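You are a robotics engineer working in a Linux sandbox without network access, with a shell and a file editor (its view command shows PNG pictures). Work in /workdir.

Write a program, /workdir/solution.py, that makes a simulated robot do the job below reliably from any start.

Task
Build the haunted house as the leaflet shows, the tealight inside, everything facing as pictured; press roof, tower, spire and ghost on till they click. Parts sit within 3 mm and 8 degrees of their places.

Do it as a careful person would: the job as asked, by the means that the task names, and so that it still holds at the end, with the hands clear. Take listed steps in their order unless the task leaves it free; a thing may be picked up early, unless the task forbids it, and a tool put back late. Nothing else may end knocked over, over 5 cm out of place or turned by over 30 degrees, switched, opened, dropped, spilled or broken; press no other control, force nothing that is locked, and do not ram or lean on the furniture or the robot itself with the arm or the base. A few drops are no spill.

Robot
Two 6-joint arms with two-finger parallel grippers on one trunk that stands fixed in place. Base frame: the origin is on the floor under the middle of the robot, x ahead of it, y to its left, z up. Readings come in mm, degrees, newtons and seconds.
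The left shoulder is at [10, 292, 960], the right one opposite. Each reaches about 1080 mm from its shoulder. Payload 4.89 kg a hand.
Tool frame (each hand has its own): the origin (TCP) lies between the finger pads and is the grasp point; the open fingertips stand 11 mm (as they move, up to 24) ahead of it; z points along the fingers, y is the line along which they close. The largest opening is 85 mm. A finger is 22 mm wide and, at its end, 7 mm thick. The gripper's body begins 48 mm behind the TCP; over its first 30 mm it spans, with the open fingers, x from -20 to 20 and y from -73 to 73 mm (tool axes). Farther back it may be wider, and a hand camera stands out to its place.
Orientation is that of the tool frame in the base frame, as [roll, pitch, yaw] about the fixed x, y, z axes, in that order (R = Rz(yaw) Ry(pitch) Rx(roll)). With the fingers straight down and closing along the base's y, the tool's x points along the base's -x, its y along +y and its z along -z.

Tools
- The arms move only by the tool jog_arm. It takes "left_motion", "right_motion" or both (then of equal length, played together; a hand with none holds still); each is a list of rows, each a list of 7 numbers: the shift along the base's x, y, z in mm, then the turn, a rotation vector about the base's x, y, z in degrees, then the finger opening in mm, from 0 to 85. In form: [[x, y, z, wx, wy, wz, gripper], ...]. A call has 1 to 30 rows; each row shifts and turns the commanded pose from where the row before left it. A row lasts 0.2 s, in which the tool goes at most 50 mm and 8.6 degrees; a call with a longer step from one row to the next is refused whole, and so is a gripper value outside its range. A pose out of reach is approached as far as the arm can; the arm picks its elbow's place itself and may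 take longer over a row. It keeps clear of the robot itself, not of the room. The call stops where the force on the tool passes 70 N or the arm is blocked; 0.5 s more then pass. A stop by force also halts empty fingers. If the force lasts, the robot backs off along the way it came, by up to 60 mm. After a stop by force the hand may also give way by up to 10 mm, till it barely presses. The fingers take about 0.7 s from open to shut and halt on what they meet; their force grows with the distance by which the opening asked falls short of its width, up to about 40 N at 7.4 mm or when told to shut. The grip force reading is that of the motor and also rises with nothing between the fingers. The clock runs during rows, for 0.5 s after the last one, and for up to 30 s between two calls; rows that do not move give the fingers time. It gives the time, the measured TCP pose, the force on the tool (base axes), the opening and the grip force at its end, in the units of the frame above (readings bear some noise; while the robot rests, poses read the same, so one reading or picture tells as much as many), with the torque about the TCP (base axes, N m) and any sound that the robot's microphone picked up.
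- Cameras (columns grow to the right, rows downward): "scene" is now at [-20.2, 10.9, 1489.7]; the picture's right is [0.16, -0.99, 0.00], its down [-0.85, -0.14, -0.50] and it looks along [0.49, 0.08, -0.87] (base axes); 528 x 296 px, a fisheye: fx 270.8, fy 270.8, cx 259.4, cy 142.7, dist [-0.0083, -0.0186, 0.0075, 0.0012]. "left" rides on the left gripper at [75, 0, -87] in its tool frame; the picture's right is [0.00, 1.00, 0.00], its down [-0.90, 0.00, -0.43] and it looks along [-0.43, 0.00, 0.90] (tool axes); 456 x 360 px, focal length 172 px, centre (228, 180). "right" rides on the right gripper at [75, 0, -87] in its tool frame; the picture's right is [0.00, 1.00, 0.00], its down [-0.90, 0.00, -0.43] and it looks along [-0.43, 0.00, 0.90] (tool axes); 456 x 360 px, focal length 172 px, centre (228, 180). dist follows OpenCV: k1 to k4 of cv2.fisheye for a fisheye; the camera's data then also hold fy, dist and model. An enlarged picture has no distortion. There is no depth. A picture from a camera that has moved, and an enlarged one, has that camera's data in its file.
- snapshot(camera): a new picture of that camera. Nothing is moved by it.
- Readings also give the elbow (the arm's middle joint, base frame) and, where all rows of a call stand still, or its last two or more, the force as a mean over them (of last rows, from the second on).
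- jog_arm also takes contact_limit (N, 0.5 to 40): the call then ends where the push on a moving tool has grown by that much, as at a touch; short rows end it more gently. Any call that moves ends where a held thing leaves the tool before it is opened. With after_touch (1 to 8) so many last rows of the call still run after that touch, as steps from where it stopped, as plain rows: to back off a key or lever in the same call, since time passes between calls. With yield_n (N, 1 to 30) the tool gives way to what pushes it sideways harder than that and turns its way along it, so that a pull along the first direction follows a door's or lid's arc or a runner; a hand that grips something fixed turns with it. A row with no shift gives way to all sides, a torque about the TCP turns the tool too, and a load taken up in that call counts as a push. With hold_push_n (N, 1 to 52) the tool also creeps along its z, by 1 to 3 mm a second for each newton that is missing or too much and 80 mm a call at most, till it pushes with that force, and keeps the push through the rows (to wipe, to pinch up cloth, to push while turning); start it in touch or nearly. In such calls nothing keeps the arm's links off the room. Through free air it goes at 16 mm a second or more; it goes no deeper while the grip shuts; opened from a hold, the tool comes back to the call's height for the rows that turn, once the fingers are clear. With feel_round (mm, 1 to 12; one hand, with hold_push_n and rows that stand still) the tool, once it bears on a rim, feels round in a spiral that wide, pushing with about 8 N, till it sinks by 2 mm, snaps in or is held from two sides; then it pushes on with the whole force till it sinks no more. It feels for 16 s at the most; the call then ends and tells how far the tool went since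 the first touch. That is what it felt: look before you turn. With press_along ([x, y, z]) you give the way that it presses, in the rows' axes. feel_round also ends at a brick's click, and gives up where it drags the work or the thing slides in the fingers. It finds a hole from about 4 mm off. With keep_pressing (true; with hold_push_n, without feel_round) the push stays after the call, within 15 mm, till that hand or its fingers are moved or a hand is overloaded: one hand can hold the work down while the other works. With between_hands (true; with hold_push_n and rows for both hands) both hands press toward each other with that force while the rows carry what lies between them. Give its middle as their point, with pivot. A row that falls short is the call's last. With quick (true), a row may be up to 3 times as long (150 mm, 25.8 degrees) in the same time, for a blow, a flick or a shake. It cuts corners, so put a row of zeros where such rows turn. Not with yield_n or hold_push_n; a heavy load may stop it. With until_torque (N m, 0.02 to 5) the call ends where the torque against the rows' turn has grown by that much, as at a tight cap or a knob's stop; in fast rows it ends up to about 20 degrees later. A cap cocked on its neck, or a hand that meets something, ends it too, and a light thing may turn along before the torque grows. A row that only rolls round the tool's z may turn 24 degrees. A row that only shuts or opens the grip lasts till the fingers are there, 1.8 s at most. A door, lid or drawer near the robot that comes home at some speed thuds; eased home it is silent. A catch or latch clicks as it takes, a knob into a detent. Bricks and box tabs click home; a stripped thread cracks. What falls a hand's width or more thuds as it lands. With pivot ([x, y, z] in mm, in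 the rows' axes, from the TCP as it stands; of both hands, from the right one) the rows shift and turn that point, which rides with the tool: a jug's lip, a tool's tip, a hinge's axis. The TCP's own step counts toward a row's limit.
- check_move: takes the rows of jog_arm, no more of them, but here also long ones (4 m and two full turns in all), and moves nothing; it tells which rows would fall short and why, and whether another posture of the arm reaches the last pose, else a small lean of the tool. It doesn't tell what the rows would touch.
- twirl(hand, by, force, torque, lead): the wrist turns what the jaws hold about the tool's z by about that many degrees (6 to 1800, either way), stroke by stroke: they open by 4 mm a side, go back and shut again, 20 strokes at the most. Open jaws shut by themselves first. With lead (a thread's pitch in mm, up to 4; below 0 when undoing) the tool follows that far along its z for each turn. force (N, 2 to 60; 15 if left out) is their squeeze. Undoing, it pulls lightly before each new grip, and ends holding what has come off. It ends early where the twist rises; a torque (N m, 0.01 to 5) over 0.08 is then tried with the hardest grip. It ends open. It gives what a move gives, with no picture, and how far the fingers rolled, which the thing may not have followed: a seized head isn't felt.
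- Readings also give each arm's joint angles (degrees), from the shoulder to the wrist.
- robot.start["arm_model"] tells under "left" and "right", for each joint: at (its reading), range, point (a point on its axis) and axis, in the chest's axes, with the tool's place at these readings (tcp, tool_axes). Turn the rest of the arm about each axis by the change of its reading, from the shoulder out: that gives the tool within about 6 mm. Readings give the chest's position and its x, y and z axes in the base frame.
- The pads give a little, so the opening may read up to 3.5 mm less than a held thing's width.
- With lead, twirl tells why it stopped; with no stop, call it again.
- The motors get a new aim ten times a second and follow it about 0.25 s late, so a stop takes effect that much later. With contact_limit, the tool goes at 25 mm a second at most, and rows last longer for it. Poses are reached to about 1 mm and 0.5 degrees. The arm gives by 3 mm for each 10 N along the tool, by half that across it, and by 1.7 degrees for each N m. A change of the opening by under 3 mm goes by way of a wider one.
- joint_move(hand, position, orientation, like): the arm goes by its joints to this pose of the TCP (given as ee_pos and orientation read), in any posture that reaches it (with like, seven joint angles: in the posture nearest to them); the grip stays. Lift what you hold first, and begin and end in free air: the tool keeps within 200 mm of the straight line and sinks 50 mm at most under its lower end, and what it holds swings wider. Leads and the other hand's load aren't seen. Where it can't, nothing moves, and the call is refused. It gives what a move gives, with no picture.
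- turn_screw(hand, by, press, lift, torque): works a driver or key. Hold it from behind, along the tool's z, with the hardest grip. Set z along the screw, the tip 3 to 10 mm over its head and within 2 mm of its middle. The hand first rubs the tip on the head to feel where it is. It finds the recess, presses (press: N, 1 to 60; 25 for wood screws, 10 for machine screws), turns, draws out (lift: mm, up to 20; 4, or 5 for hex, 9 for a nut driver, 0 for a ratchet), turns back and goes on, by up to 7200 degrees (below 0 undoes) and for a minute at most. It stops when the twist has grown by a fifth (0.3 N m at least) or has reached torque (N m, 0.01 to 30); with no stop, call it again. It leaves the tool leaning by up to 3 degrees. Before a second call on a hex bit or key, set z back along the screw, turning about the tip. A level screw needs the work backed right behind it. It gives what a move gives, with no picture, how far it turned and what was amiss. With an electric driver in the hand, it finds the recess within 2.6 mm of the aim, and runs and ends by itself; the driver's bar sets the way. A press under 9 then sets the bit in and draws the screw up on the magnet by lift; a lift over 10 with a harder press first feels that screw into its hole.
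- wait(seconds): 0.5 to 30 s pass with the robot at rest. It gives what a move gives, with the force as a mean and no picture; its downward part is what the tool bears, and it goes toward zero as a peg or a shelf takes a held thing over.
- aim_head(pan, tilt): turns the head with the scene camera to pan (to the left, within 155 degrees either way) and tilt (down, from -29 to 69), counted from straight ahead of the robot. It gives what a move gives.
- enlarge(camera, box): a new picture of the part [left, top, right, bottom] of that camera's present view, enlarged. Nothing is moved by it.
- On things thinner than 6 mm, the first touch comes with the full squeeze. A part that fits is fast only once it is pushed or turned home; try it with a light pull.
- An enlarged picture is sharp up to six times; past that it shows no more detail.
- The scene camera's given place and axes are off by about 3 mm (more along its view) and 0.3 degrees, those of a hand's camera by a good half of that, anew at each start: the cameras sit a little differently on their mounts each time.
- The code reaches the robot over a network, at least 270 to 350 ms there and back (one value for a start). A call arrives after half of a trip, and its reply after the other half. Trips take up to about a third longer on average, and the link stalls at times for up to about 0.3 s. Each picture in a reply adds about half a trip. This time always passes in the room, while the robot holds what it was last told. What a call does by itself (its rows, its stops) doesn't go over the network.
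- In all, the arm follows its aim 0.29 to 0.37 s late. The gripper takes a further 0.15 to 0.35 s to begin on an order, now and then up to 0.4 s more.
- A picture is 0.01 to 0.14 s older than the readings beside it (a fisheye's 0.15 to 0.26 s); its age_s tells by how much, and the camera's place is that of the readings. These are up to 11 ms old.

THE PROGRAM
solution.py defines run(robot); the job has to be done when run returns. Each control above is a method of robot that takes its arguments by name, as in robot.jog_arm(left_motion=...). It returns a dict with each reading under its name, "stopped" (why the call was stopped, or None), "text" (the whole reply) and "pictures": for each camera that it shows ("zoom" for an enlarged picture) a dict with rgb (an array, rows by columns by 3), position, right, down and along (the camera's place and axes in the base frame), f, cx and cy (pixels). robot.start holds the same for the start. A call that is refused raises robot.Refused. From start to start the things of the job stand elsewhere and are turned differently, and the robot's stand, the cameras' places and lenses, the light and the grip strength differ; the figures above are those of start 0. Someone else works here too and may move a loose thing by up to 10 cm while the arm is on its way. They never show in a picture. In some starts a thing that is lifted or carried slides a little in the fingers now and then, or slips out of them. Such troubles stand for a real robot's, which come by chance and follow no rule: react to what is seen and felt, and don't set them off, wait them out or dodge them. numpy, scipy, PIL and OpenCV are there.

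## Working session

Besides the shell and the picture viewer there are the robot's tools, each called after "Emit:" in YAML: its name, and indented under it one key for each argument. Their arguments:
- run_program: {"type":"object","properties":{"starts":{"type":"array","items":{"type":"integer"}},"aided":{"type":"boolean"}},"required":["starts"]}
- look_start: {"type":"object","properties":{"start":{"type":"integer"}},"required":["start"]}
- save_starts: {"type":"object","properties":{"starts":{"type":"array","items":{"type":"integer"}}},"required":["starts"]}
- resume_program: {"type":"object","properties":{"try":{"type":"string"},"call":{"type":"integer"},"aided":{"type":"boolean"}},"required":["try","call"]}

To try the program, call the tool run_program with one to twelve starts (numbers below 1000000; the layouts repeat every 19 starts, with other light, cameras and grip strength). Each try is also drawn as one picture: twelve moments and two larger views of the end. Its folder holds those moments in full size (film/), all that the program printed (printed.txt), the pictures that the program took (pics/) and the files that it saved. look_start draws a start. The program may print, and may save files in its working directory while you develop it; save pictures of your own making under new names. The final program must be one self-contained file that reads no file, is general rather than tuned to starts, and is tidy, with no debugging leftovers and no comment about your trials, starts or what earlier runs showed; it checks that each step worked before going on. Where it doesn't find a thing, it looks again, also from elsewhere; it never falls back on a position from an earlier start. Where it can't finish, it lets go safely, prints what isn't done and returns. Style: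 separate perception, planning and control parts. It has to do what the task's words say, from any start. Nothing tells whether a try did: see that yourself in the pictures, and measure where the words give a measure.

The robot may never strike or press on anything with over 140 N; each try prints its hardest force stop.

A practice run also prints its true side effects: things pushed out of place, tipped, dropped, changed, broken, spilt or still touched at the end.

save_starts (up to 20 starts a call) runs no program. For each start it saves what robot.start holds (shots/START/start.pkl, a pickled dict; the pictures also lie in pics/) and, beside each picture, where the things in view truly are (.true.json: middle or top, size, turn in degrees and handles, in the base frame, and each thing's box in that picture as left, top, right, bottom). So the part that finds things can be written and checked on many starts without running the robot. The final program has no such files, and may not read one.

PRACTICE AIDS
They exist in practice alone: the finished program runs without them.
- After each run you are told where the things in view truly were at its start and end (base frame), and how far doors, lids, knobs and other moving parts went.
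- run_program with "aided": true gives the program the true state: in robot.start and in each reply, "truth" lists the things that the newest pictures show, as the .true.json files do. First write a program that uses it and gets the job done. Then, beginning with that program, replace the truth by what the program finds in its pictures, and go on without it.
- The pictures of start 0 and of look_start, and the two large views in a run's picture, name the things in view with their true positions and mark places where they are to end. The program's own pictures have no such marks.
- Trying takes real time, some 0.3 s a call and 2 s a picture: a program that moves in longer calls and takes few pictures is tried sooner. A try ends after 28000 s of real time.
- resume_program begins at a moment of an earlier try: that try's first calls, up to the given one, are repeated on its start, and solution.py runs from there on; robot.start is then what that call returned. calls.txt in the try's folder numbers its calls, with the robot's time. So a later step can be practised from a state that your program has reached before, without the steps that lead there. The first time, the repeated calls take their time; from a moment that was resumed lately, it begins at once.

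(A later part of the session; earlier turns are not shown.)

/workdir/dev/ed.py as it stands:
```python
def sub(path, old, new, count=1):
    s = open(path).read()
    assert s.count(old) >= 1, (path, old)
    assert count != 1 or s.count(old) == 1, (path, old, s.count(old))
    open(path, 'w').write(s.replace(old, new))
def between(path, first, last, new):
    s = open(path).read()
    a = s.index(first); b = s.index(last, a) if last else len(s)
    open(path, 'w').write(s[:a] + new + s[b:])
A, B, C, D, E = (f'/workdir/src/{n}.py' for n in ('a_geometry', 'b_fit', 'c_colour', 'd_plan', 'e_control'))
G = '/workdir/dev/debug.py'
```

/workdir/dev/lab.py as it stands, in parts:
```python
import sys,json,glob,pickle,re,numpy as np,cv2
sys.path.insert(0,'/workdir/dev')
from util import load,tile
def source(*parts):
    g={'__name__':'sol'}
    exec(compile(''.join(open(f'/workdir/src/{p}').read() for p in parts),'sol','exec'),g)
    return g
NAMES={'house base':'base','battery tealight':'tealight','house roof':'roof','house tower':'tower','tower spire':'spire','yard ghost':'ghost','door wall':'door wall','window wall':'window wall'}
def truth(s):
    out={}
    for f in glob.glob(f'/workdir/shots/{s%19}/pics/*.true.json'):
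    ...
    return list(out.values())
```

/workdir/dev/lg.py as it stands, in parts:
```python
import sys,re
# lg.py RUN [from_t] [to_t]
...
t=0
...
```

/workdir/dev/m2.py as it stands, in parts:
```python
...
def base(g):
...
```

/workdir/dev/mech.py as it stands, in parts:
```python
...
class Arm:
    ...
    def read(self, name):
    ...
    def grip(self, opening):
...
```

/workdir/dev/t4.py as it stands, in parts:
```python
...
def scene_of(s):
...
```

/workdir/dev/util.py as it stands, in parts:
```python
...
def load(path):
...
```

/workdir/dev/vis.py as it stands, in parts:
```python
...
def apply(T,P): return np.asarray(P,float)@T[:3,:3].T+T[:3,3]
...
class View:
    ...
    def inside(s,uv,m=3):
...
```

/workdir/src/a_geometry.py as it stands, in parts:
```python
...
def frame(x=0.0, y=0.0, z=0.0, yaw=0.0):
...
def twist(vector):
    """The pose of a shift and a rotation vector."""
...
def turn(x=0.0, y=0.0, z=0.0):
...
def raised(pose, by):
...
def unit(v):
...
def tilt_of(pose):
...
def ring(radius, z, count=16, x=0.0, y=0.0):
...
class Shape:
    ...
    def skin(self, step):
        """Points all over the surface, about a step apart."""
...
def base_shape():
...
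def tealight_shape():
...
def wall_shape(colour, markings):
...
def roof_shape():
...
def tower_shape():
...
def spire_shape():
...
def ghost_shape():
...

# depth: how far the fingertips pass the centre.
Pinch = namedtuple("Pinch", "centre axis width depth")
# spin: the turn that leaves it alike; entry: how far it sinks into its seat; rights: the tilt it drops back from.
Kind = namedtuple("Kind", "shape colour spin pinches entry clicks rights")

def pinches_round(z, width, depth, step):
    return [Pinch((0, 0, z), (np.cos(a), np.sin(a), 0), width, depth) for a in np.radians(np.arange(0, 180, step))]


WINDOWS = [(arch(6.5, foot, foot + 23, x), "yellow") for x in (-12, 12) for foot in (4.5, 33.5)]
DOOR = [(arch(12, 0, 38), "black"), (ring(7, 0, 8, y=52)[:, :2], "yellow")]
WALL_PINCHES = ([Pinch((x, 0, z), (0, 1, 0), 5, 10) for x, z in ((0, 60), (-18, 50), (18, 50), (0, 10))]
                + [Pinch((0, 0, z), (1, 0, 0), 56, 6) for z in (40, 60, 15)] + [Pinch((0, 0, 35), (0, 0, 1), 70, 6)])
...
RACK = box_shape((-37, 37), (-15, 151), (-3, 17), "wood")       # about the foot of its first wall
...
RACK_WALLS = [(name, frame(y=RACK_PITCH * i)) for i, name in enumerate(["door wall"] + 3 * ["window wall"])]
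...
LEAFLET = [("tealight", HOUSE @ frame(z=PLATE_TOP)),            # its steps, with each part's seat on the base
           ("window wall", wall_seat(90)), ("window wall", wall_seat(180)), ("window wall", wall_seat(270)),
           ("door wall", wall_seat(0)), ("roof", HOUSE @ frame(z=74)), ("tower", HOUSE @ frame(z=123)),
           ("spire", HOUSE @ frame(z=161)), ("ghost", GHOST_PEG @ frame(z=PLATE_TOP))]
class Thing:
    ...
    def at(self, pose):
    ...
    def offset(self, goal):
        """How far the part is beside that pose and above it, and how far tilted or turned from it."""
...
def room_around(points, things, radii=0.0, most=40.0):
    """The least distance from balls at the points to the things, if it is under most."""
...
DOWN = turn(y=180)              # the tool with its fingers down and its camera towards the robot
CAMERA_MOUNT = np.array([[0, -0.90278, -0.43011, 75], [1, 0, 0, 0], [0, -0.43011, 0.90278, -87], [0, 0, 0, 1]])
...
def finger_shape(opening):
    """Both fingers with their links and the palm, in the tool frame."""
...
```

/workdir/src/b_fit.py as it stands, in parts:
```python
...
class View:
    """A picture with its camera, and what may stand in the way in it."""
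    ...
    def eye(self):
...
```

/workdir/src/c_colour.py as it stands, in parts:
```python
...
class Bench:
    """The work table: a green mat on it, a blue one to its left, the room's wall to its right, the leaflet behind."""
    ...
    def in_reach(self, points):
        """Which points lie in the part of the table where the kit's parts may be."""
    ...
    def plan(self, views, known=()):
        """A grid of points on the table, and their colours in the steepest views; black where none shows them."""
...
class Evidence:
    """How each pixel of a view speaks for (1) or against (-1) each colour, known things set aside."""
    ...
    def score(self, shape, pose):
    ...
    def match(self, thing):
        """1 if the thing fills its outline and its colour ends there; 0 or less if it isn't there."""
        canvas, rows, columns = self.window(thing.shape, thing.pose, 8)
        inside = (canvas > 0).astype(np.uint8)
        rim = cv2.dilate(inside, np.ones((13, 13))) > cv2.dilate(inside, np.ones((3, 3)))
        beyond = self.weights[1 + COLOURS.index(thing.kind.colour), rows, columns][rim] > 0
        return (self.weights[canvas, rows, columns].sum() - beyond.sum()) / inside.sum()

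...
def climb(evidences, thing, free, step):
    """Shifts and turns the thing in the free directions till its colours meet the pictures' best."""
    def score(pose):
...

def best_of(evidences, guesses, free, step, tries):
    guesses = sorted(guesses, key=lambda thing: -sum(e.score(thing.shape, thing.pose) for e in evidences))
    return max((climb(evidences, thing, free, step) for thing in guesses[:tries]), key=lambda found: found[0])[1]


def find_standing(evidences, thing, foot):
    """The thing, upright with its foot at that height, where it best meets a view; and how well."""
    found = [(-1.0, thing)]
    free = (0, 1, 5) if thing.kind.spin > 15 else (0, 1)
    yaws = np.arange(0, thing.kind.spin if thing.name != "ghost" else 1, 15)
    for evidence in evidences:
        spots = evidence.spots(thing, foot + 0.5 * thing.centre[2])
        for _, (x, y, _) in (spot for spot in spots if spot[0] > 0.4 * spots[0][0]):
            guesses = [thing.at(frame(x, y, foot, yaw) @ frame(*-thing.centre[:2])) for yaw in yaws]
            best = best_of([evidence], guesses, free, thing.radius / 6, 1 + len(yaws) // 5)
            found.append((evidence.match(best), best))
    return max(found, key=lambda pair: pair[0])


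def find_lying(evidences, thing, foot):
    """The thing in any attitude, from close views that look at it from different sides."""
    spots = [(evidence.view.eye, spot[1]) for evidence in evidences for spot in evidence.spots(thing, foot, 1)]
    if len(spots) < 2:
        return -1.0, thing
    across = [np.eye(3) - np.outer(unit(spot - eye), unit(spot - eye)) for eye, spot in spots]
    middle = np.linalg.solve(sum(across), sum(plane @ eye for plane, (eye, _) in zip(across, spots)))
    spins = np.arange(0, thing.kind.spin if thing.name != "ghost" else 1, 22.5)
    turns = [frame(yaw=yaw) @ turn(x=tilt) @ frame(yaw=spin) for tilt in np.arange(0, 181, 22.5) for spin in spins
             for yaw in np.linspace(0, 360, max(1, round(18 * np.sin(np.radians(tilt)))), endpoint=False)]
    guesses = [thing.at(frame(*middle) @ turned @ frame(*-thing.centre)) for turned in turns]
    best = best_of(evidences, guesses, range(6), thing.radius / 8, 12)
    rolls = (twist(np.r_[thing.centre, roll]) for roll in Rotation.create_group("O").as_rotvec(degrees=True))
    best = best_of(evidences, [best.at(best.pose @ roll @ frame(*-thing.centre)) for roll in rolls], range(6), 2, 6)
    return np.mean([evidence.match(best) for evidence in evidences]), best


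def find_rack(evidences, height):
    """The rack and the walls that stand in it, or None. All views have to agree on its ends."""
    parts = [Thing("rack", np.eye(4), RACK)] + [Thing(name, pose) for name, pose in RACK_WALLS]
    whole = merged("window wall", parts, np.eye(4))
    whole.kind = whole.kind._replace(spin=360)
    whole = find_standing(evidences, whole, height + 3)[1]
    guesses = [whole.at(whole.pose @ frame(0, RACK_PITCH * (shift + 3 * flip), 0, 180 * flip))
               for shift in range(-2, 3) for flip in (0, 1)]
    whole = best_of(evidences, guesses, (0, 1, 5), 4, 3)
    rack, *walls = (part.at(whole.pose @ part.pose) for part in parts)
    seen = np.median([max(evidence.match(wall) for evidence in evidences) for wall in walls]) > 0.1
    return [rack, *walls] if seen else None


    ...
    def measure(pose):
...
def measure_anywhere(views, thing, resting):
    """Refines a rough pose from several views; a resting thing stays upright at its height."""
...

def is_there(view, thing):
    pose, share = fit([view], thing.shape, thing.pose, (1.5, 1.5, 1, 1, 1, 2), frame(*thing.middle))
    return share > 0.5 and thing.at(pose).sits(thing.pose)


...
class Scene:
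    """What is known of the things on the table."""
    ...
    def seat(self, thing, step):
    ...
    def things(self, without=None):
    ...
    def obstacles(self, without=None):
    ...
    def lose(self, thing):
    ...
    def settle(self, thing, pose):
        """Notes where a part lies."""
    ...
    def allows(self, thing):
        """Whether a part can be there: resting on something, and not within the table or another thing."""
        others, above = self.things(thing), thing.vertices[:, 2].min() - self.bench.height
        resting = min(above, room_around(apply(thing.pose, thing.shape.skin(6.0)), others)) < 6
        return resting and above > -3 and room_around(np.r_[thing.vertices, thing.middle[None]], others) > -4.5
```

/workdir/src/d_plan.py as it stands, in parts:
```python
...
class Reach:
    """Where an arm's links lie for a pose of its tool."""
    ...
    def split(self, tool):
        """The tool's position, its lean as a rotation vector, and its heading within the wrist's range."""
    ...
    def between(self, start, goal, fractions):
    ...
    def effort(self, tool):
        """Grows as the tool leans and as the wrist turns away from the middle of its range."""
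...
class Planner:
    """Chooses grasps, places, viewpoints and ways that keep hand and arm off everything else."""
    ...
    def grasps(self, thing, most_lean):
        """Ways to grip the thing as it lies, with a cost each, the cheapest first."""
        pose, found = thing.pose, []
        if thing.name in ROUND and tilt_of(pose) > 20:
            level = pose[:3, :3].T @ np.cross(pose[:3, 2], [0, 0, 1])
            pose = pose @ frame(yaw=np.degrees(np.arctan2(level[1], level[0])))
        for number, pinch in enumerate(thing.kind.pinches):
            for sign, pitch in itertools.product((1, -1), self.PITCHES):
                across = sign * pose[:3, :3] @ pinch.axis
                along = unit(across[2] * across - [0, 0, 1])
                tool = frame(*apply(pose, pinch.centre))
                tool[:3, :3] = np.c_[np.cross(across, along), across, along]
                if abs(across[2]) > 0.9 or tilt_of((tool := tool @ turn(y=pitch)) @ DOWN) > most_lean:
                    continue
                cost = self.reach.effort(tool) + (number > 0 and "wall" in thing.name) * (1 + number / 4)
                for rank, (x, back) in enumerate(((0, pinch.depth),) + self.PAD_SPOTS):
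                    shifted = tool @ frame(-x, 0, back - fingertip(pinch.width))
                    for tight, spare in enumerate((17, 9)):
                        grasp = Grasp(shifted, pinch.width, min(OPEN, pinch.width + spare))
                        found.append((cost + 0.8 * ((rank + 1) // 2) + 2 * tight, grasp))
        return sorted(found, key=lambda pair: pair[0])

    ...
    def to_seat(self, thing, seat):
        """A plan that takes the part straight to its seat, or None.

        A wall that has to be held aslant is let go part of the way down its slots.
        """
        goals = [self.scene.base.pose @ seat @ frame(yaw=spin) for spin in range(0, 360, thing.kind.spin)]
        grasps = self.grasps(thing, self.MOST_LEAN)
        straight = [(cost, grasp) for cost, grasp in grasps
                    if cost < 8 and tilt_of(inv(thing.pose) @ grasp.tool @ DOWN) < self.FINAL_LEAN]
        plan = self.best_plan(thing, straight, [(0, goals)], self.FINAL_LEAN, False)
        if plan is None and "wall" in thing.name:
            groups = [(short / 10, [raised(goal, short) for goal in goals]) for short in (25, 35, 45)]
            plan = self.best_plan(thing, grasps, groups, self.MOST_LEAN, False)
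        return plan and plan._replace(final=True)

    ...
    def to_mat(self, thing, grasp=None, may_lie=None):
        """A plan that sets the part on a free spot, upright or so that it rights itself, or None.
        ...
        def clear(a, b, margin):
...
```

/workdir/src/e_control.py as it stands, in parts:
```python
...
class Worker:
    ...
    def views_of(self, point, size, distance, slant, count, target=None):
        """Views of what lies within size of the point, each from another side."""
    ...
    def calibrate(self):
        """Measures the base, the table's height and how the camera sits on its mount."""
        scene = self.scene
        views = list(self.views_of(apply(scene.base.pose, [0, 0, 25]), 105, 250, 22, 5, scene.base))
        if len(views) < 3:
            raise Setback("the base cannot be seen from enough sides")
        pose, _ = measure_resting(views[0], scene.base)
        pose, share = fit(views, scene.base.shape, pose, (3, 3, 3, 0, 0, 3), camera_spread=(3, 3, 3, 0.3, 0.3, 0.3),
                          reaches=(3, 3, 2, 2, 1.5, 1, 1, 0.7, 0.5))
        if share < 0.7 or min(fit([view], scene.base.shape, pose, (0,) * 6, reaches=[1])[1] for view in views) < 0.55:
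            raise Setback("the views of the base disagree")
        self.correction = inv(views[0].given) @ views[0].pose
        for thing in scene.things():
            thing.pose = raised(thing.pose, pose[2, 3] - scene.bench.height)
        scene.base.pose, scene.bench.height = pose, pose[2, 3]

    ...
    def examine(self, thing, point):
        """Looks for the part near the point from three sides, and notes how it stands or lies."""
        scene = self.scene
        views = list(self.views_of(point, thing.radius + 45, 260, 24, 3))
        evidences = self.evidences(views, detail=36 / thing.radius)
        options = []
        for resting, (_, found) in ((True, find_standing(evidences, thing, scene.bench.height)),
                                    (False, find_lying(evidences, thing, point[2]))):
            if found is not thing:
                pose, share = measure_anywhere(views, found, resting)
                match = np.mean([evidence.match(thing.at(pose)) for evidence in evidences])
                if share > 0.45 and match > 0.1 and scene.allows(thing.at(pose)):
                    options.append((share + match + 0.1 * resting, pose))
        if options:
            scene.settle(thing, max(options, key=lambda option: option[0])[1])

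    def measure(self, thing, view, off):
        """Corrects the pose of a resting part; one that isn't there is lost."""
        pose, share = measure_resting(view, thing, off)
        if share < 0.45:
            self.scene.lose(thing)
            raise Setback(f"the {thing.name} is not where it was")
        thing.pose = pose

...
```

```bash
cd /workdir && cp -r src old/src_028 && python3 - <<'E'
import pickle,numpy as np
D=pickle.load(open('/tmp/ex.pkl','rb'))
T={50:(952,-358),53:(727,-247),54:(414,-661)}
keep=[];n={}
for d in D:
    near=d['name']=='spire' and np.hypot(*(d['point'][:2]-T.get(d['start'],(0,0))))<45
    d['near']=near; k=(d['start'],d['name'],near,d['result']=='False'); n[k]=n.get(k,0)+1
    if n[k]<=(7 if near else 5): keep.append(d)
print(n,len(keep)); pickle.dump(keep[:len(keep)//2],open('/workdir/dev/ex0.pkl','wb')); pickle.dump(keep[len(keep)//2:],open('/workdir/dev/ex1.pkl','wb'))
E
cat > /tmp/e5.py <<'E'
exec(open('/workdir/dev/ed.py').read())
between(C, "def find_lying(", "\n\ndef find_rack", '''def find_lying(evidences, thing, foot):
    """The likeliest poses of the thing in any attitude, from close views that look at it from different sides."""
    spots = [(evidence.view.eye, spot[1]) for evidence in evidences for spot in evidence.spots(thing, foot, 1)]
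    if len(spots) < 2:
        return []
    across = [np.eye(3) - np.outer(unit(spot - eye), unit(spot - eye)) for eye, spot in spots]
    middle = np.linalg.solve(sum(across), sum(plane @ eye for plane, (eye, _) in zip(across, spots)))
    spins = np.arange(0, thing.kind.spin if thing.name != "ghost" else 1, 22.5)
    turns = [frame(yaw=yaw) @ turn(x=tilt) @ frame(yaw=spin) for tilt in np.arange(0, 181, 22.5) for spin in spins
             for yaw in np.linspace(0, 360, max(1, round(18 * np.sin(np.radians(tilt)))), endpoint=False)]
    bulk = thing.shape.skin(4.0).mean(0)
    guesses = [thing.at(frame(*middle) @ turned @ frame(*-bulk)) for turned in turns]
    found = ranked(evidences, guesses, range(6), thing.radius / 8, 20)
    rolls = [twist(np.r_[bulk, roll]) @ frame(*-bulk) for roll in Rotation.create_group("O").as_rotvec(degrees=True)]
    found = ranked(evidences, [thing.at(found[0].pose @ roll) for roll in rolls] + found[1:10], range(6), 3, 33)
    distinct = []
    for one in found:
        if all(one.offset(other.pose)[2] > 20 or norm(one.middle - other.middle) > 10 for other in distinct):
            distinct.append(one)
    return distinct[:4]
''')
between(C, "def best_of(", "\n\ndef find_standing", '''def ranked(evidences, guesses, free, step, tries):
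    """The most promising guesses, each improved as far as it goes, the best first."""
    guesses = sorted(guesses, key=lambda thing: -sum(e.score(thing.shape, thing.pose) for e in evidences))
    climbs = (climb(evidences, thing, free, step) for thing in guesses[:tries])
    return [thing for _, thing in sorted(climbs, key=lambda found: -found[0])]
''')
sub(C, "best = best_of([evidence], guesses, free, thing.radius / 6, 1 + len(yaws) // 5)", "best = ranked([evidence], guesses, free, thing.radius / 6, 1 + len(yaws) // 5)[0]")
sub(C, "whole = best_of(evidences, guesses, (0, 1, 5), 4, 3)", "whole = ranked(evidences, guesses, (0, 1, 5), 4, 3)[0]")
between(E, "        scene = self.scene\n        views = list(self.views_of(point, thing.radius + 45", "    def measure(self", '''        views = list(self.views_of(point, thing.radius + 45, 260, 24, 3))
        if (pose := locate(views, thing, point, self.scene)) is not None:
            self.scene.settle(thing, pose)

''')
sub(C, "def is_there(", '''def locate(views, thing, point, scene):
    """How a part stands or lies near the point, going by both its colours and its edges; None if it isn't there."""
    evidences = [Evidence(view, scene.bench, scene.things(), 36 / thing.radius) for view in views]
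    standing, options = find_standing(evidences, thing, scene.bench.height)[1], []
    for found in [standing] * (standing is not thing) + find_lying(evidences, thing, point[2]):
        pose, share = measure_anywhere(views, found, found is standing)
        match = np.mean([evidence.match(thing.at(pose)) for evidence in evidences])
        if share > 0.45 and match > 0.1 and scene.allows(thing.at(pose)):
            options.append((share + match + 0.1 * (found is standing), pose))
    return max(options, key=lambda option: option[0])[1] if options else None


def is_there(''')
sub(C, "- beyond.sum()) / inside.sum()", "- beyond.sum()) / max(1, inside.sum())")
E
python3 /tmp/e5.py
cat > dev/t24.py <<'E'
from lab import *
import time
G=source('a_geometry.py','b_fit.py','c_colour.py','d_plan.py'); globals().update({k:v for k,v in G.items() if k!='__name__'})
def scene_for(d):
    b=Bench(d['mat']); b.height=d['h']; b.leaflet=d['leaflet']; b.cast=np.array(d['cast']); sc=Scene(b)
    T=truth(d['start']); w=[t for t in T if t['name']=='door wall'][0]['centre']
    P=frame(*w[:2],743,-90); sc.rack=Thing('rack',P,RACK); sc.loose=[Thing(n,P@p) for n,p in RACK_WALLS]; sc.base=Thing('base',d['base'])
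    sc.loose+=[Thing(NAMES[t['name']],frame(*t['centre'][:2],740,t['yaw'])) for t in T if NAMES.get(t['name']) in('tealight','roof','tower','spire','ghost')]
    for i in range(d['step']): sc.seat(max((t for t in sc.loose if t.name==LEAFLET[i][0]),key=lambda t:t.middle[0]),i)
    th=max((t for t in sc.loose if t.name==d['name']),key=lambda t:t.middle[0]); sc.lose(th)
    V=[View(p,d['corr']) for p in d['pics']]
    for v in V: v.occluders=sc.things()+[Thing('fingers',v.given@inv(CAMERA_MOUNT),finger_shape(85))]
    return sc,th,V
if __name__=='__main__':
    log=[]; ma=G['measure_anywhere']
    def spy(v,t,r):
        o=ma(v,t,r); log.append((t.at(o[0]),o[1])); return o
    G['measure_anywhere']=spy
    for i,d in enumerate(pickle.load(open(sys.argv[1],'rb'))):
        if len(sys.argv)>2 and not eval(sys.argv[2]): continue
        sc,th,V=scene_for(d); t0=time.time(); log.clear(); p=locate(V,th,d['point'],sc); dt=time.time()-t0
        ev=[Evidence(v,sc.bench,sc.things(),36/th.radius) for v in V]
        print(i,d['start'],d['name'],'NEAR' if d['near'] else 'was-'+d['result'][:1],None if p is None else (th.at(p).middle.round().astype(int).tolist(),round(tilt_of(p))),f'{dt:.0f}s',' '.join(f"{s:.2f}/{np.mean([e.match(t) for e in ev]):.2f}{'' if sc.allows(t) else 'x'}" for t,s in log if s>0.42),flush=True)
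E
cd dev; export OMP_NUM_THREADS=1 OPENBLAS_NUM_THREADS=1; (timeout 560 python3 t24.py ex0.pkl > /tmp/o1.txt 2>&1 )& timeout 560 python3 t24.py ex1.pkl > /tmp/o2.txt 2>&1; wait; cat /tmp/o1.txt /tmp/o2.txt
```

```text
{(50, 'door wall', False, False): 1, (50, 'roof', False, False): 1, (50, 'spire', np.False_, False): 1, (50, 'spire', np.True_, True): 36, (50, 'spire', np.False_, True): 72, (53, 'window wall', False, False): 2, (53, 'door wall', False, False): 1, (53, 'tower', False, False): 1, (53, 'spire', np.True_, True): 24, (53, 'spire', np.False_, True): 44, (53, 'spire', np.True_, False): 6, (53, 'spire', np.False_, False): 1, (54, 'spire', np.True_, True): 3, (54, 'spire', np.False_, True): 6, (54, 'ghost', False, False): 1, (54, 'spire', np.True_, False): 1, (54, 'spire', np.False_, False): 1, (56, 'window wall', False, False): 1} 50
0 50 door wall was-[ ([689, -139, 777], 0) 4s 0.55/0.68 0.98/0.72 0.98/0.41
1 50 roof was-[ ([826, -243, 768], 0) 6s 0.93/0.86 0.94/0.87 0.89/0.87x 0.46/0.83x
2 50 spire was-[ ([840, -402, 772], 0) 6s 0.84/0.75 0.84/0.75 0.57/0.70x 0.67/0.69x 0.63/0.71x
3 50 spire NEAR ([953, -360, 752], 113) 5s 0.86/0.74
4 50 spire was-F None 5s 0.71/0.22x 1.00/0.25x 0.64/0.25x 0.44/0.22x
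5 50 spire was-F None 6s 0.52/0.35x
6 50 spire NEAR ([952, -360, 752], 112) 5s 0.79/0.57
7 50 spire was-F None 5s 0.44/0.23 0.44/0.33x
8 50 spire was-F None 4s 0.60/0.13x
9 50 spire NEAR ([953, -360, 752], 113) 5s 0.86/0.73
10 50 spire was-F None 5s 0.47/0.07 0.51/0.20x 0.45/0.18x 0.50/0.12x 0.54/0.10x
11 50 spire NEAR ([953, -360, 752], 113) 5s 0.85/0.74
12 50 spire NEAR ([953, -360, 752], 113) 4s 0.81/0.55
13 50 spire NEAR ([953, -360, 752], 113) 5s 0.87/0.74
14 50 spire NEAR ([953, -360, 752], 113) 5s 0.85/0.74
15 53 window wall was-[ ([682, -93, 785], 20) 5s 0.94/0.55 0.71/0.38x 0.44/0.13
16 53 window wall was-[ ([682, -92, 785], 20) 5s 0.47/-0.22 0.95/0.57 0.60/0.42x 0.63/0.09
17 53 door wall was-[ ([672, -205, 785], 2) 6s 0.59/0.65 0.92/0.80 0.92/0.37 0.53/0.28
18 53 tower was-[ ([568, -363, 762], 0) 4s 0.94/0.63 0.94/0.63 0.96/0.62x 0.54/0.14 0.54/0.10
19 53 spire NEAR None 5s 0.45/0.56x
20 53 spire was-F ([728, -247, 761], 110) 5s 0.66/0.27
21 53 spire was-F None 4s 0.50/0.07 0.55/0.20x 0.54/0.18x 0.56/0.14x
22 53 spire NEAR None 4s 0.48/0.60x
23 53 spire was-F None 5s 
24 53 spire was-F ([729, -248, 762], 113) 6s 0.86/0.43
0 53 spire NEAR ([729, -248, 762], 113) 5s 0.82/0.62
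1 53 spire was-F None 5s 0.44/0.08 0.49/0.21x 0.55/0.16x 0.51/0.10x
2 53 spire NEAR None 6s 
3 53 spire NEAR ([729, -248, 762], 113) 6s 0.82/0.59
4 53 spire NEAR ([729, -248, 762], 113) 5s 0.83/0.65
5 53 spire NEAR ([729, -248, 762], 113) 6s 0.82/0.61 0.43/0.52x
6 53 spire NEAR None 5s 0.53/0.59x 0.43/0.56x
7 53 spire NEAR ([729, -248, 762], 113) 5s 0.84/0.61 0.43/0.55x
8 53 spire NEAR None 4s 0.42/0.59x
9 53 spire was-[ ([729, -248, 762], 113) 5s 0.74/0.22
10 53 spire NEAR ([728, -248, 760], 115) 5s 0.57/0.64
11 53 spire NEAR ([729, -248, 762], 113) 5s 0.83/0.59
12 53 spire NEAR ([729, -248, 762], 113) 5s 0.84/0.61
13 54 spire NEAR None 5s 0.78/0.48x
14 54 spire was-F None 5s 0.69/0.17x 0.63/0.12x
15 54 spire was-F None 4s 0.57/0.11x 0.59/0.11x 0.69/0.07x
16 54 spire NEAR ([415, -661, 751], 111) 5s 0.79/0.44
17 54 spire was-F None 5s 0.45/0.21x 0.44/0.15x
18 54 spire was-F None 5s 0.49/0.31x 0.50/0.30x
19 54 ghost was-[ ([512, -428, 760], 0) 7s 0.87/0.18 0.90/0.17 0.90/0.18 0.90/0.17 0.90/0.18
20 54 spire NEAR None 4s 0.78/0.45x
21 54 spire was-F None 4s 0.47/0.22x
22 54 spire NEAR ([415, -661, 752], 111) 5s 0.77/0.46
23 54 spire was-[ ([448, -518, 772], 0) 7s 0.88/0.74 0.88/0.74 0.68/0.74x 0.65/0.74x 0.75/0.74x
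24 56 window wall was-[ ([545, -178, 768], 90) 7s 0.46/-0.25 0.82/0.21 0.75/0.06 0.50/-0.03x 0.53/0.03x
```

```bash
cd /workdir && sed -i 's/return resting and above > -3 and/return resting and above > -5 and/' src/c_colour.py; grep -h SETBACK runs/028_start53/log.txt | cut -d' ' -f4- | cut -c1-60 | sort | uniq -c; grep -h "held .* slid" runs/01[5-9]*/log.txt runs/02[0-478]*/log.txt | python3 -c "
import sys,re,collections
c=collections.defaultdict(list)
for l in sys.stdin:
    m=re.search(r'held (.*) share ([\d.]+) slid \[(.*?)\]',l); v=eval('['+m.group(3)+']')
    if v[2]>1.8: c[m.group(1)].append(round(v[2]))
print(dict(c))"
cat > dev/t25.py <<'E'
from t24 import *
D=pickle.load(open('ex0.pkl','rb')); out=[]
for i in (3,24):
    d=D[i]; sc,th,V=scene_for(d); sc.settle(th,locate(V,th,d['point'],sc))
    pl=Planner(Reach(pickle.load(open(f'/workdir/shots/{d["start"]%19}/start.pkl','rb')),'right'),sc)
    for k in range(3):
        t0=time.time(); p=pl.plan(th,LEAFLET[7][1])
        print(d['start'],p and (pl.reach.split(p.grasp.tool).round(),p.grasp.width,pl.reach.split(p.goal@inv(th.pose)@p.grasp.tool).round(),round(tilt_of(p.goal)),p.final),round(time.time()-t0),flush=True)
        if not p or tilt_of(p.goal)<40: break
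        th.pose=p.goal
E
cd dev; export OMP_NUM_THREADS=1 OPENBLAS_NUM_THREADS=1; timeout 500 python3 t25.py; python3 lg.py 028_start51 2>/dev/null | awk '/===== ghost/{f=1} f' | cut -c1-150
```

```text
      6 no spire is in sight
      2 stopped in row 10 (right hand): the held thing left the tool
      1 stopped in row 13 (right hand): the held thing left the tool
      1 stopped in row 7 (right hand): the held thing left the tool;
      7 the spire cannot be gripped where it lies
      1 the window wall is not between the fingers
{'ghost': [6, 5], 'window wall': [5, 7, 5, 7, 11, 4, 7, 3, 7, 5, 9, 3, 5, 6, 6], 'door wall': [3, 4, 5, 10, 6, 6], 'tealight': [5, 2, 3], 'roof': [7, 4, 5, 7], 'tower': [3, 4]}
50 (array([ 940., -342.,  777.,   20.,  -27.,  -86.]), 47.5, array([ 832., -309.,  779.,   26.,  -15.,  -20.]), 90, False) 44
50 (array([ 840., -303.,  781.,    3.,    9.,  -19.]), 47.5, array([ 730., -455.,  771.,    9.,  -44.,   11.]), 35, False) 2
53 None 62
===== ghost 585.2
 rest ghost [786.8 -173.5 739.7 yaw 23.1] share 0.95 moved [1.95 0.27 0] 13.77 ov073 []
 face [0 0 0 0 0 0 0]
 rest ghost [786.7 -172.1 739.7 yaw 24.4] share 0.79 moved [-0.12 1.43 0] 1.32 ov074 []
 face [0.22 0 0 0 0 0 0]
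 rest ghost [785.3 -172.4 739.7 yaw 24.5] share 0.91 moved [-1.4 -0.33 0] 0.09 ov075 []
 face [5.32 23.01 4.77 0 0 0 0]
 plan seat ghost 0.9s (tool ([ 786 -165 777 -0 -0 86]) 25 42 to ([ 908 -319 787 -0 0 5]) tilt 0 z 750)
 rest ghost [786.1 -171.9 739.7 yaw 75.3] share 0.87 moved [0.87 0.54 0] -0.62 ov076 []
 plan seat ghost 0.9s (tool ([ 787 -165 777 -0 -0 85]) 25 42 to ([ 908 -319 787 -0 0 5]) tilt 0 z 750)
 jog 631.2 {cl: 5} [787.8 -166.4 778.6 yaw 85.4 tilt 0.3] [0.3 -0.1 0.4] 42.0 []
 rest ghost [786.2 -171.7 739.7 yaw 75.5] share 0.85 moved [0.1 0.18 0] 0.22 ov077 []
 aligned [0.09 0.05 0.19] [-0.3 0.03 0.39]
 fit take_hold [786.5 -171.7 739.7 yaw 75.2] share 0.81 change [0.04 -0.27 0 0 0 -0.27] ov078
 route 0.3s [[786.0 -163.0 983.0] [908.0 -319.0 983.0]]
 resync 646.3 [0.43 -1.73 -0.24] [0.11 0.14 -0.14]
 held ghost share 0.49 slid [0.16 -0.32 4.67 -0.06 0.96 -0.01] ov079 [901.74 -319.88 962.74] []
 rest base [853.0 -284.8 739.7 yaw -5.6] share 1.0 moved [0.52 -0.12 0] -0.15 ov080 []
 jog 661.2 {cl: 5} [908.2 -319.2 865.2 yaw 4.0 tilt 1.2] [1.0 -0.5 0.7] 23.4 []
 jog 665.4 {cl: 5} [908.8 -318.7 818.3 yaw 4.0 tilt 1.2] [-0.2 0.2 -0.2] 23.4 []
 held ghost share 0.62 slid [0.01 -0.06 0.02 -0.04 -0.05 -0.01] ov081 [902.64 -319.72 796.85] []
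 rest base [853.3 -284.8 739.7 yaw -5.5] share 0.88 moved [0.34 0 0] 0.14 ov082 []
 jog 670.8 {cl: 5} [908.8 -318.5 805.0 yaw 4.0 tilt 1.2] [-0.2 -0.2 -0.7] 23.4 []
 aligned [-0.54 0.1 -0.21] [-0.11 0.26 -0.27]
 jog 681.5 {cl: 5} [908.2 -317.7 797.7 yaw 4.4 tilt 1.6] [0.2 -0.8 2.1] 23.4 TOUCH []
 jog 686.1 {hold_push_n: 10 feel_round: 4 press_along: [0 0 -1]} [909.0 -318.1 790.0 yaw 3.7 tilt 2.0] [0.2 0.2 1.2] 23.4 TOUCH [the right tool went s
 release clicked True []
 rest base [851.8 -284.5 739.7 yaw -5.6] share 0.96 moved [-1.56 0.24 0] -0.18 ov083 []
 fit is_there [901.2 -318.9 750.2 yaw -4.3 tilt 0.5] share 0.63 change [0.56 0.63 0.56 0.42 -0.33 1.36] ov084
```

```bash
cd /workdir && cat > /tmp/e6.py <<'E'
exec(open('/workdir/dev/ed.py').read())
sub(A, '''# depth: how far the fingertips pass the centre.
Pinch = namedtuple("Pinch", "centre axis width depth")
''', '''# depth: how far the fingertips pass the centre; cost: how much worse it is than the best grip.
Pinch = namedtuple("Pinch", "centre axis width depth cost")
MAKESHIFT = 8                   # the cost of a grip that only serves to move a part clear of other things
''')
between(A, "def pinches_round(", "\n\nWINDOWS", '''def pinches_round(z, width, depth, step, cost=0):
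    return [Pinch((0, 0, z), axis, width, depth, cost) for axis in ring(1, 0, 360 // step)[:180 // step]]


def pinches_along(centres, width):
    return [Pinch(centre, (0, 0, 1), width, 4, MAKESHIFT) for centre in centres]
''')
between(A, "WALL_PINCHES = ", "ROUND = ", '''WALL_PINCHES = ([Pinch((x, 0, z), (0, 1, 0), 5, 10, cost)
                 for x, z, cost in ((0, 60, 0), (-18, 50, 1.25), (18, 50, 1.5), (0, 10, 1.75))]
                + [Pinch((0, 0, z), (1, 0, 0), 56, 6, cost) for z, cost in ((40, 2), (60, 2.25), (15, 2.5))]
                + [Pinch((0, 0, 35), (0, 0, 1), 70, 6, 2.75)])
ROOF_PINCHES = (pinches_round(42.5, 44, 6, 90) + pinches_round(53, 12, 3, 90, MAKESHIFT)
                + [Pinch(42.5 * axis + (0, 0, 2.5), axis, 3, 2, MAKESHIFT) for axis in ring(1, 0, 4)])
SPIRE_PINCHES = (pinches_round(5.5, 47.5, 4, 15) + pinches_round(42, 12, 5, 30, MAKESHIFT)
                 + pinches_round(52, 8, 4, 30, MAKESHIFT + 2))
TOWER_PINCHES = pinches_round(24, 34, 12, 90) + pinches_along(ring(13, 19, 4), 38)
TEALIGHT_PINCHES = pinches_round(12, 37.5, 6, 15) + pinches_along(ring(13, 9, 8), 18)
GHOST_PINCHES = pinches_round(18, 25, 8, 10) + pinches_round(31, 21, 4, 30, MAKESHIFT) + pinches_along([(0, 0, 20)], 41)
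KINDS = {
    "base": Kind(base_shape(), "grey", 360, [], 0, False, 0),
    "roof": Kind(roof_shape(), "black", 90, ROOF_PINCHES, 6, True, 40),
    "window wall": Kind(wall_shape("purple", WINDOWS), "purple", 180, WALL_PINCHES, 70, False, 0),
    "door wall": Kind(wall_shape("orange", DOOR), "orange", 180, WALL_PINCHES, 70, False, 0),
    "spire": Kind(spire_shape(), "black", 15, SPIRE_PINCHES, 7, True, 35),
    "tower": Kind(tower_shape(), "purple", 90, TOWER_PINCHES, 8, True, 25),
    "tealight": Kind(tealight_shape(), "white", 15, TEALIGHT_PINCHES, 3, False, 40),
    "ghost": Kind(ghost_shape(), "white", 360, GHOST_PINCHES, 7, True, 15),
}
''')
sub(A, '''ROOF_PINCHES = (pinches_round(42.5, 44, 6, 90) + pinches_round(53, 12, 3, 90, MAKESHIFT)
                + [Pinch(42.5 * axis + (0, 0, 2.5), axis, 3, 2, MAKESHIFT) for axis in ring(1, 0, 4)])
''', '''ROOF_PINCHES = pinches_round(42.5, 44, 6, 90) + pinches_round(53, 12, 3, 90, MAKESHIFT)
''')
sub(D, "for number, pinch in enumerate(thing.kind.pinches):", "for pinch in thing.kind.pinches:")
sub(D, '''self.reach.effort(tool) + (number > 0 and "wall" in thing.name) * (1 + number / 4)''', "self.reach.effort(tool) + pinch.cost")
sub(D, "if cost < 8 and tilt_of", "if cost < MAKESHIFT and tilt_of")
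E
python3 /tmp/e6.py; cat > dev/t26.py <<'E'
from t13b import *
def case(seed,ST):
    rng=np.random.default_rng(seed); s=seed%19; sc,pl=scene_of(s); step=ST[seed%len(ST)]
    for i in range(step+1):
        th=max((t for t in sc.loose if t.name==LEAFLET[i][0]),key=lambda t:t.middle[0])
        if i<step: sc.seat(th,i)
    a,b=th.middle,apply(sc.base.pose@LEAFLET[step][1],[0,0,0]); skin=th.shape.skin(6); plate=rng.random()<0.35 and th.name!='roof'
    room=lambda P: room_around(apply(P,skin),sc.obstacles(th))
    while True:
        P=np.eye(4); P[:3,:3]=Rotation.random(random_state=rng).as_matrix(); P=settle(th,P)
        if tilt_of(P)<20: continue
        for _ in range(20):
            c=apply(sc.base.pose,[rng.uniform(30,70),rng.uniform(-50,50),0]) if plate else a+rng.random()*(b-a)+rng.normal(0,35,3)
            Q=frame(*(c-apply(P,th.centre))[:2],10.7*plate)@P; d=frame(*ring(1,0,36)[rng.integers(36)]); k=0
            if room(Q)<0.5 or not sc.bench.in_reach(c): continue
            while k<(40 if plate else 120) and room(d@Q)>0.5: Q=d@Q; k+=1
            if k<(40 if plate else 120):
                th.pose=Q; near=min(sc.obstacles(th),key=lambda t:room_around(apply(raised(d@Q,.3),skin),[t]))
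                return sc,pl,th,step,('plate ' if plate else '')+near.name
if __name__=='__main__':
  for seed in eval(sys.argv[1]):
    sc,pl,th,step,near=case(seed,eval(sys.argv[2])); t0=time.time()
    p=pl.to_mat(th) or pl.to_mat(th,may_lie=lambda g:True)
    print(seed,th.name,round(tilt_of(th.pose)),near,p and f'w{p.grasp.width} lean {tilt_of(p.grasp.tool@DOWN):.0f} rest {tilt_of(p.goal):.0f}' or 'FAIL',f'{time.time()-t0:.0f}s',flush=True)
E
cd dev; export OMP_NUM_THREADS=1 OPENBLAS_NUM_THREADS=1; (timeout 200 python3 t25.py; timeout 360 python3 t26.py "range(100,120)" [7]) > /tmp/o1.txt 2>&1 & timeout 560 python3 t26.py "range(32)" [0,5,6,8] > /tmp/o2.txt 2>&1; wait; cat /tmp/o1.txt /tmp/o2.txt
```

```text
50 (array([ 940., -342.,  777.,   20.,  -27.,  -86.]), 47.5, array([ 832., -309.,  779.,   26.,  -15.,  -20.]), 90, False) 51
50 (array([ 840., -303.,  781.,    3.,    9.,  -19.]), 47.5, array([ 730., -455.,  771.,    9.,  -44.,   11.]), 35, False) 3
53 (array([ 752., -270.,  775.,   38.,   40.,  -44.]), 8, array([ 524., -212.,  796.,   57.,  -14.,   76.]), 0, False) 3
100 spire 112 base w47.5 lean 24 rest 35 3s
101 spire 112 base w47.5 lean 24 rest 90 6s
102 spire 112 plate base FAIL 10s
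103 spire 112 plate window wall w47.5 lean 0 rest 90 6s
104 spire 112 base w47.5 lean 40 rest 35 2s
105 spire 112 base w47.5 lean 55 rest 0 2s
106 spire 112 base w47.5 lean 24 rest 35 1s
107 spire 112 base w47.5 lean 24 rest 35 2s
108 spire 112 base w47.5 lean 34 rest 35 2s
109 spire 112 base w47.5 lean 38 rest 35 2s
110 spire 112 base w47.5 lean 20 rest 35 2s
111 spire 112 plate base w47.5 lean 10 rest 90 6s
112 spire 112 plate base w47.5 lean 24 rest 35 1s
113 spire 112 plate base w47.5 lean 24 rest 35 2s
114 spire 112 base w47.5 lean 30 rest 35 2s
115 spire 112 base w47.5 lean 30 rest 35 2s
116 spire 112 plate base w47.5 lean 17 rest 90 6s
117 spire 112 base w12 lean 10 rest 90 5s
118 spire 112 base w12 lean 28 rest 90 5s
119 spire 112 leaflet w47.5 lean 47 rest 35 1s
0 tealight 90 base w37.5 lean 38 rest 0 2s
1 roof 121 spire FAIL 4s
2 tower 90 plate window wall w34 lean 30 rest 0 1s
3 ghost 94 plate window wall FAIL 14s
4 tealight 90 rack w37.5 lean 40 rest 0 2s
5 roof 121 spire w44 lean 45 rest 40 1s
6 tower 162 base w34 lean 14 rest 162 1s
7 ghost 94 wall w25 lean 45 rest 0 1s
8 tealight 90 plate base w37.5 lean 10 rest 40 5s
9 roof 121 base FAIL 4s
10 tower 153 base w34 lean 10 rest 90 1s
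11 ghost 94 plate base w25 lean 38 rest 0 2s
12 tealight 90 plate base w18 lean 0 rest 40 10s
13 roof 121 tower FAIL 2s
14 tower 90 base w34 lean 0 rest 25 1s
15 ghost 94 leaflet w25 lean 0 rest 90 3s
16 tealight 90 leaflet w37.5 lean 18 rest 40 2s
17 roof 121 base FAIL 3s
18 tower 90 ghost w34 lean 30 rest 0 1s
19 ghost 94 base w25 lean 57 rest 0 2s
20 tealight 138 plate base w18 lean 48 rest 40 6s
21 roof 121 wall FAIL 1s
22 tower 90 base w34 lean 38 rest 0 1s
23 ghost 94 base w25 lean 28 rest 15 2s
24 tealight 138 plate base w37.5 lean 20 rest 138 7s
25 roof 121 leaflet FAIL 1s
26 tower 90 base w34 lean 30 rest 0 1s
27 ghost 94 base w25 lean 46 rest 0 1s
28 tealight 90 base w37.5 lean 30 rest 0 2s
29 roof 121 base FAIL 2s
30 tower 153 plate window wall w34 lean 20 rest 153 2s
31 ghost 94 base w25 lean 22 rest 15 1s
```

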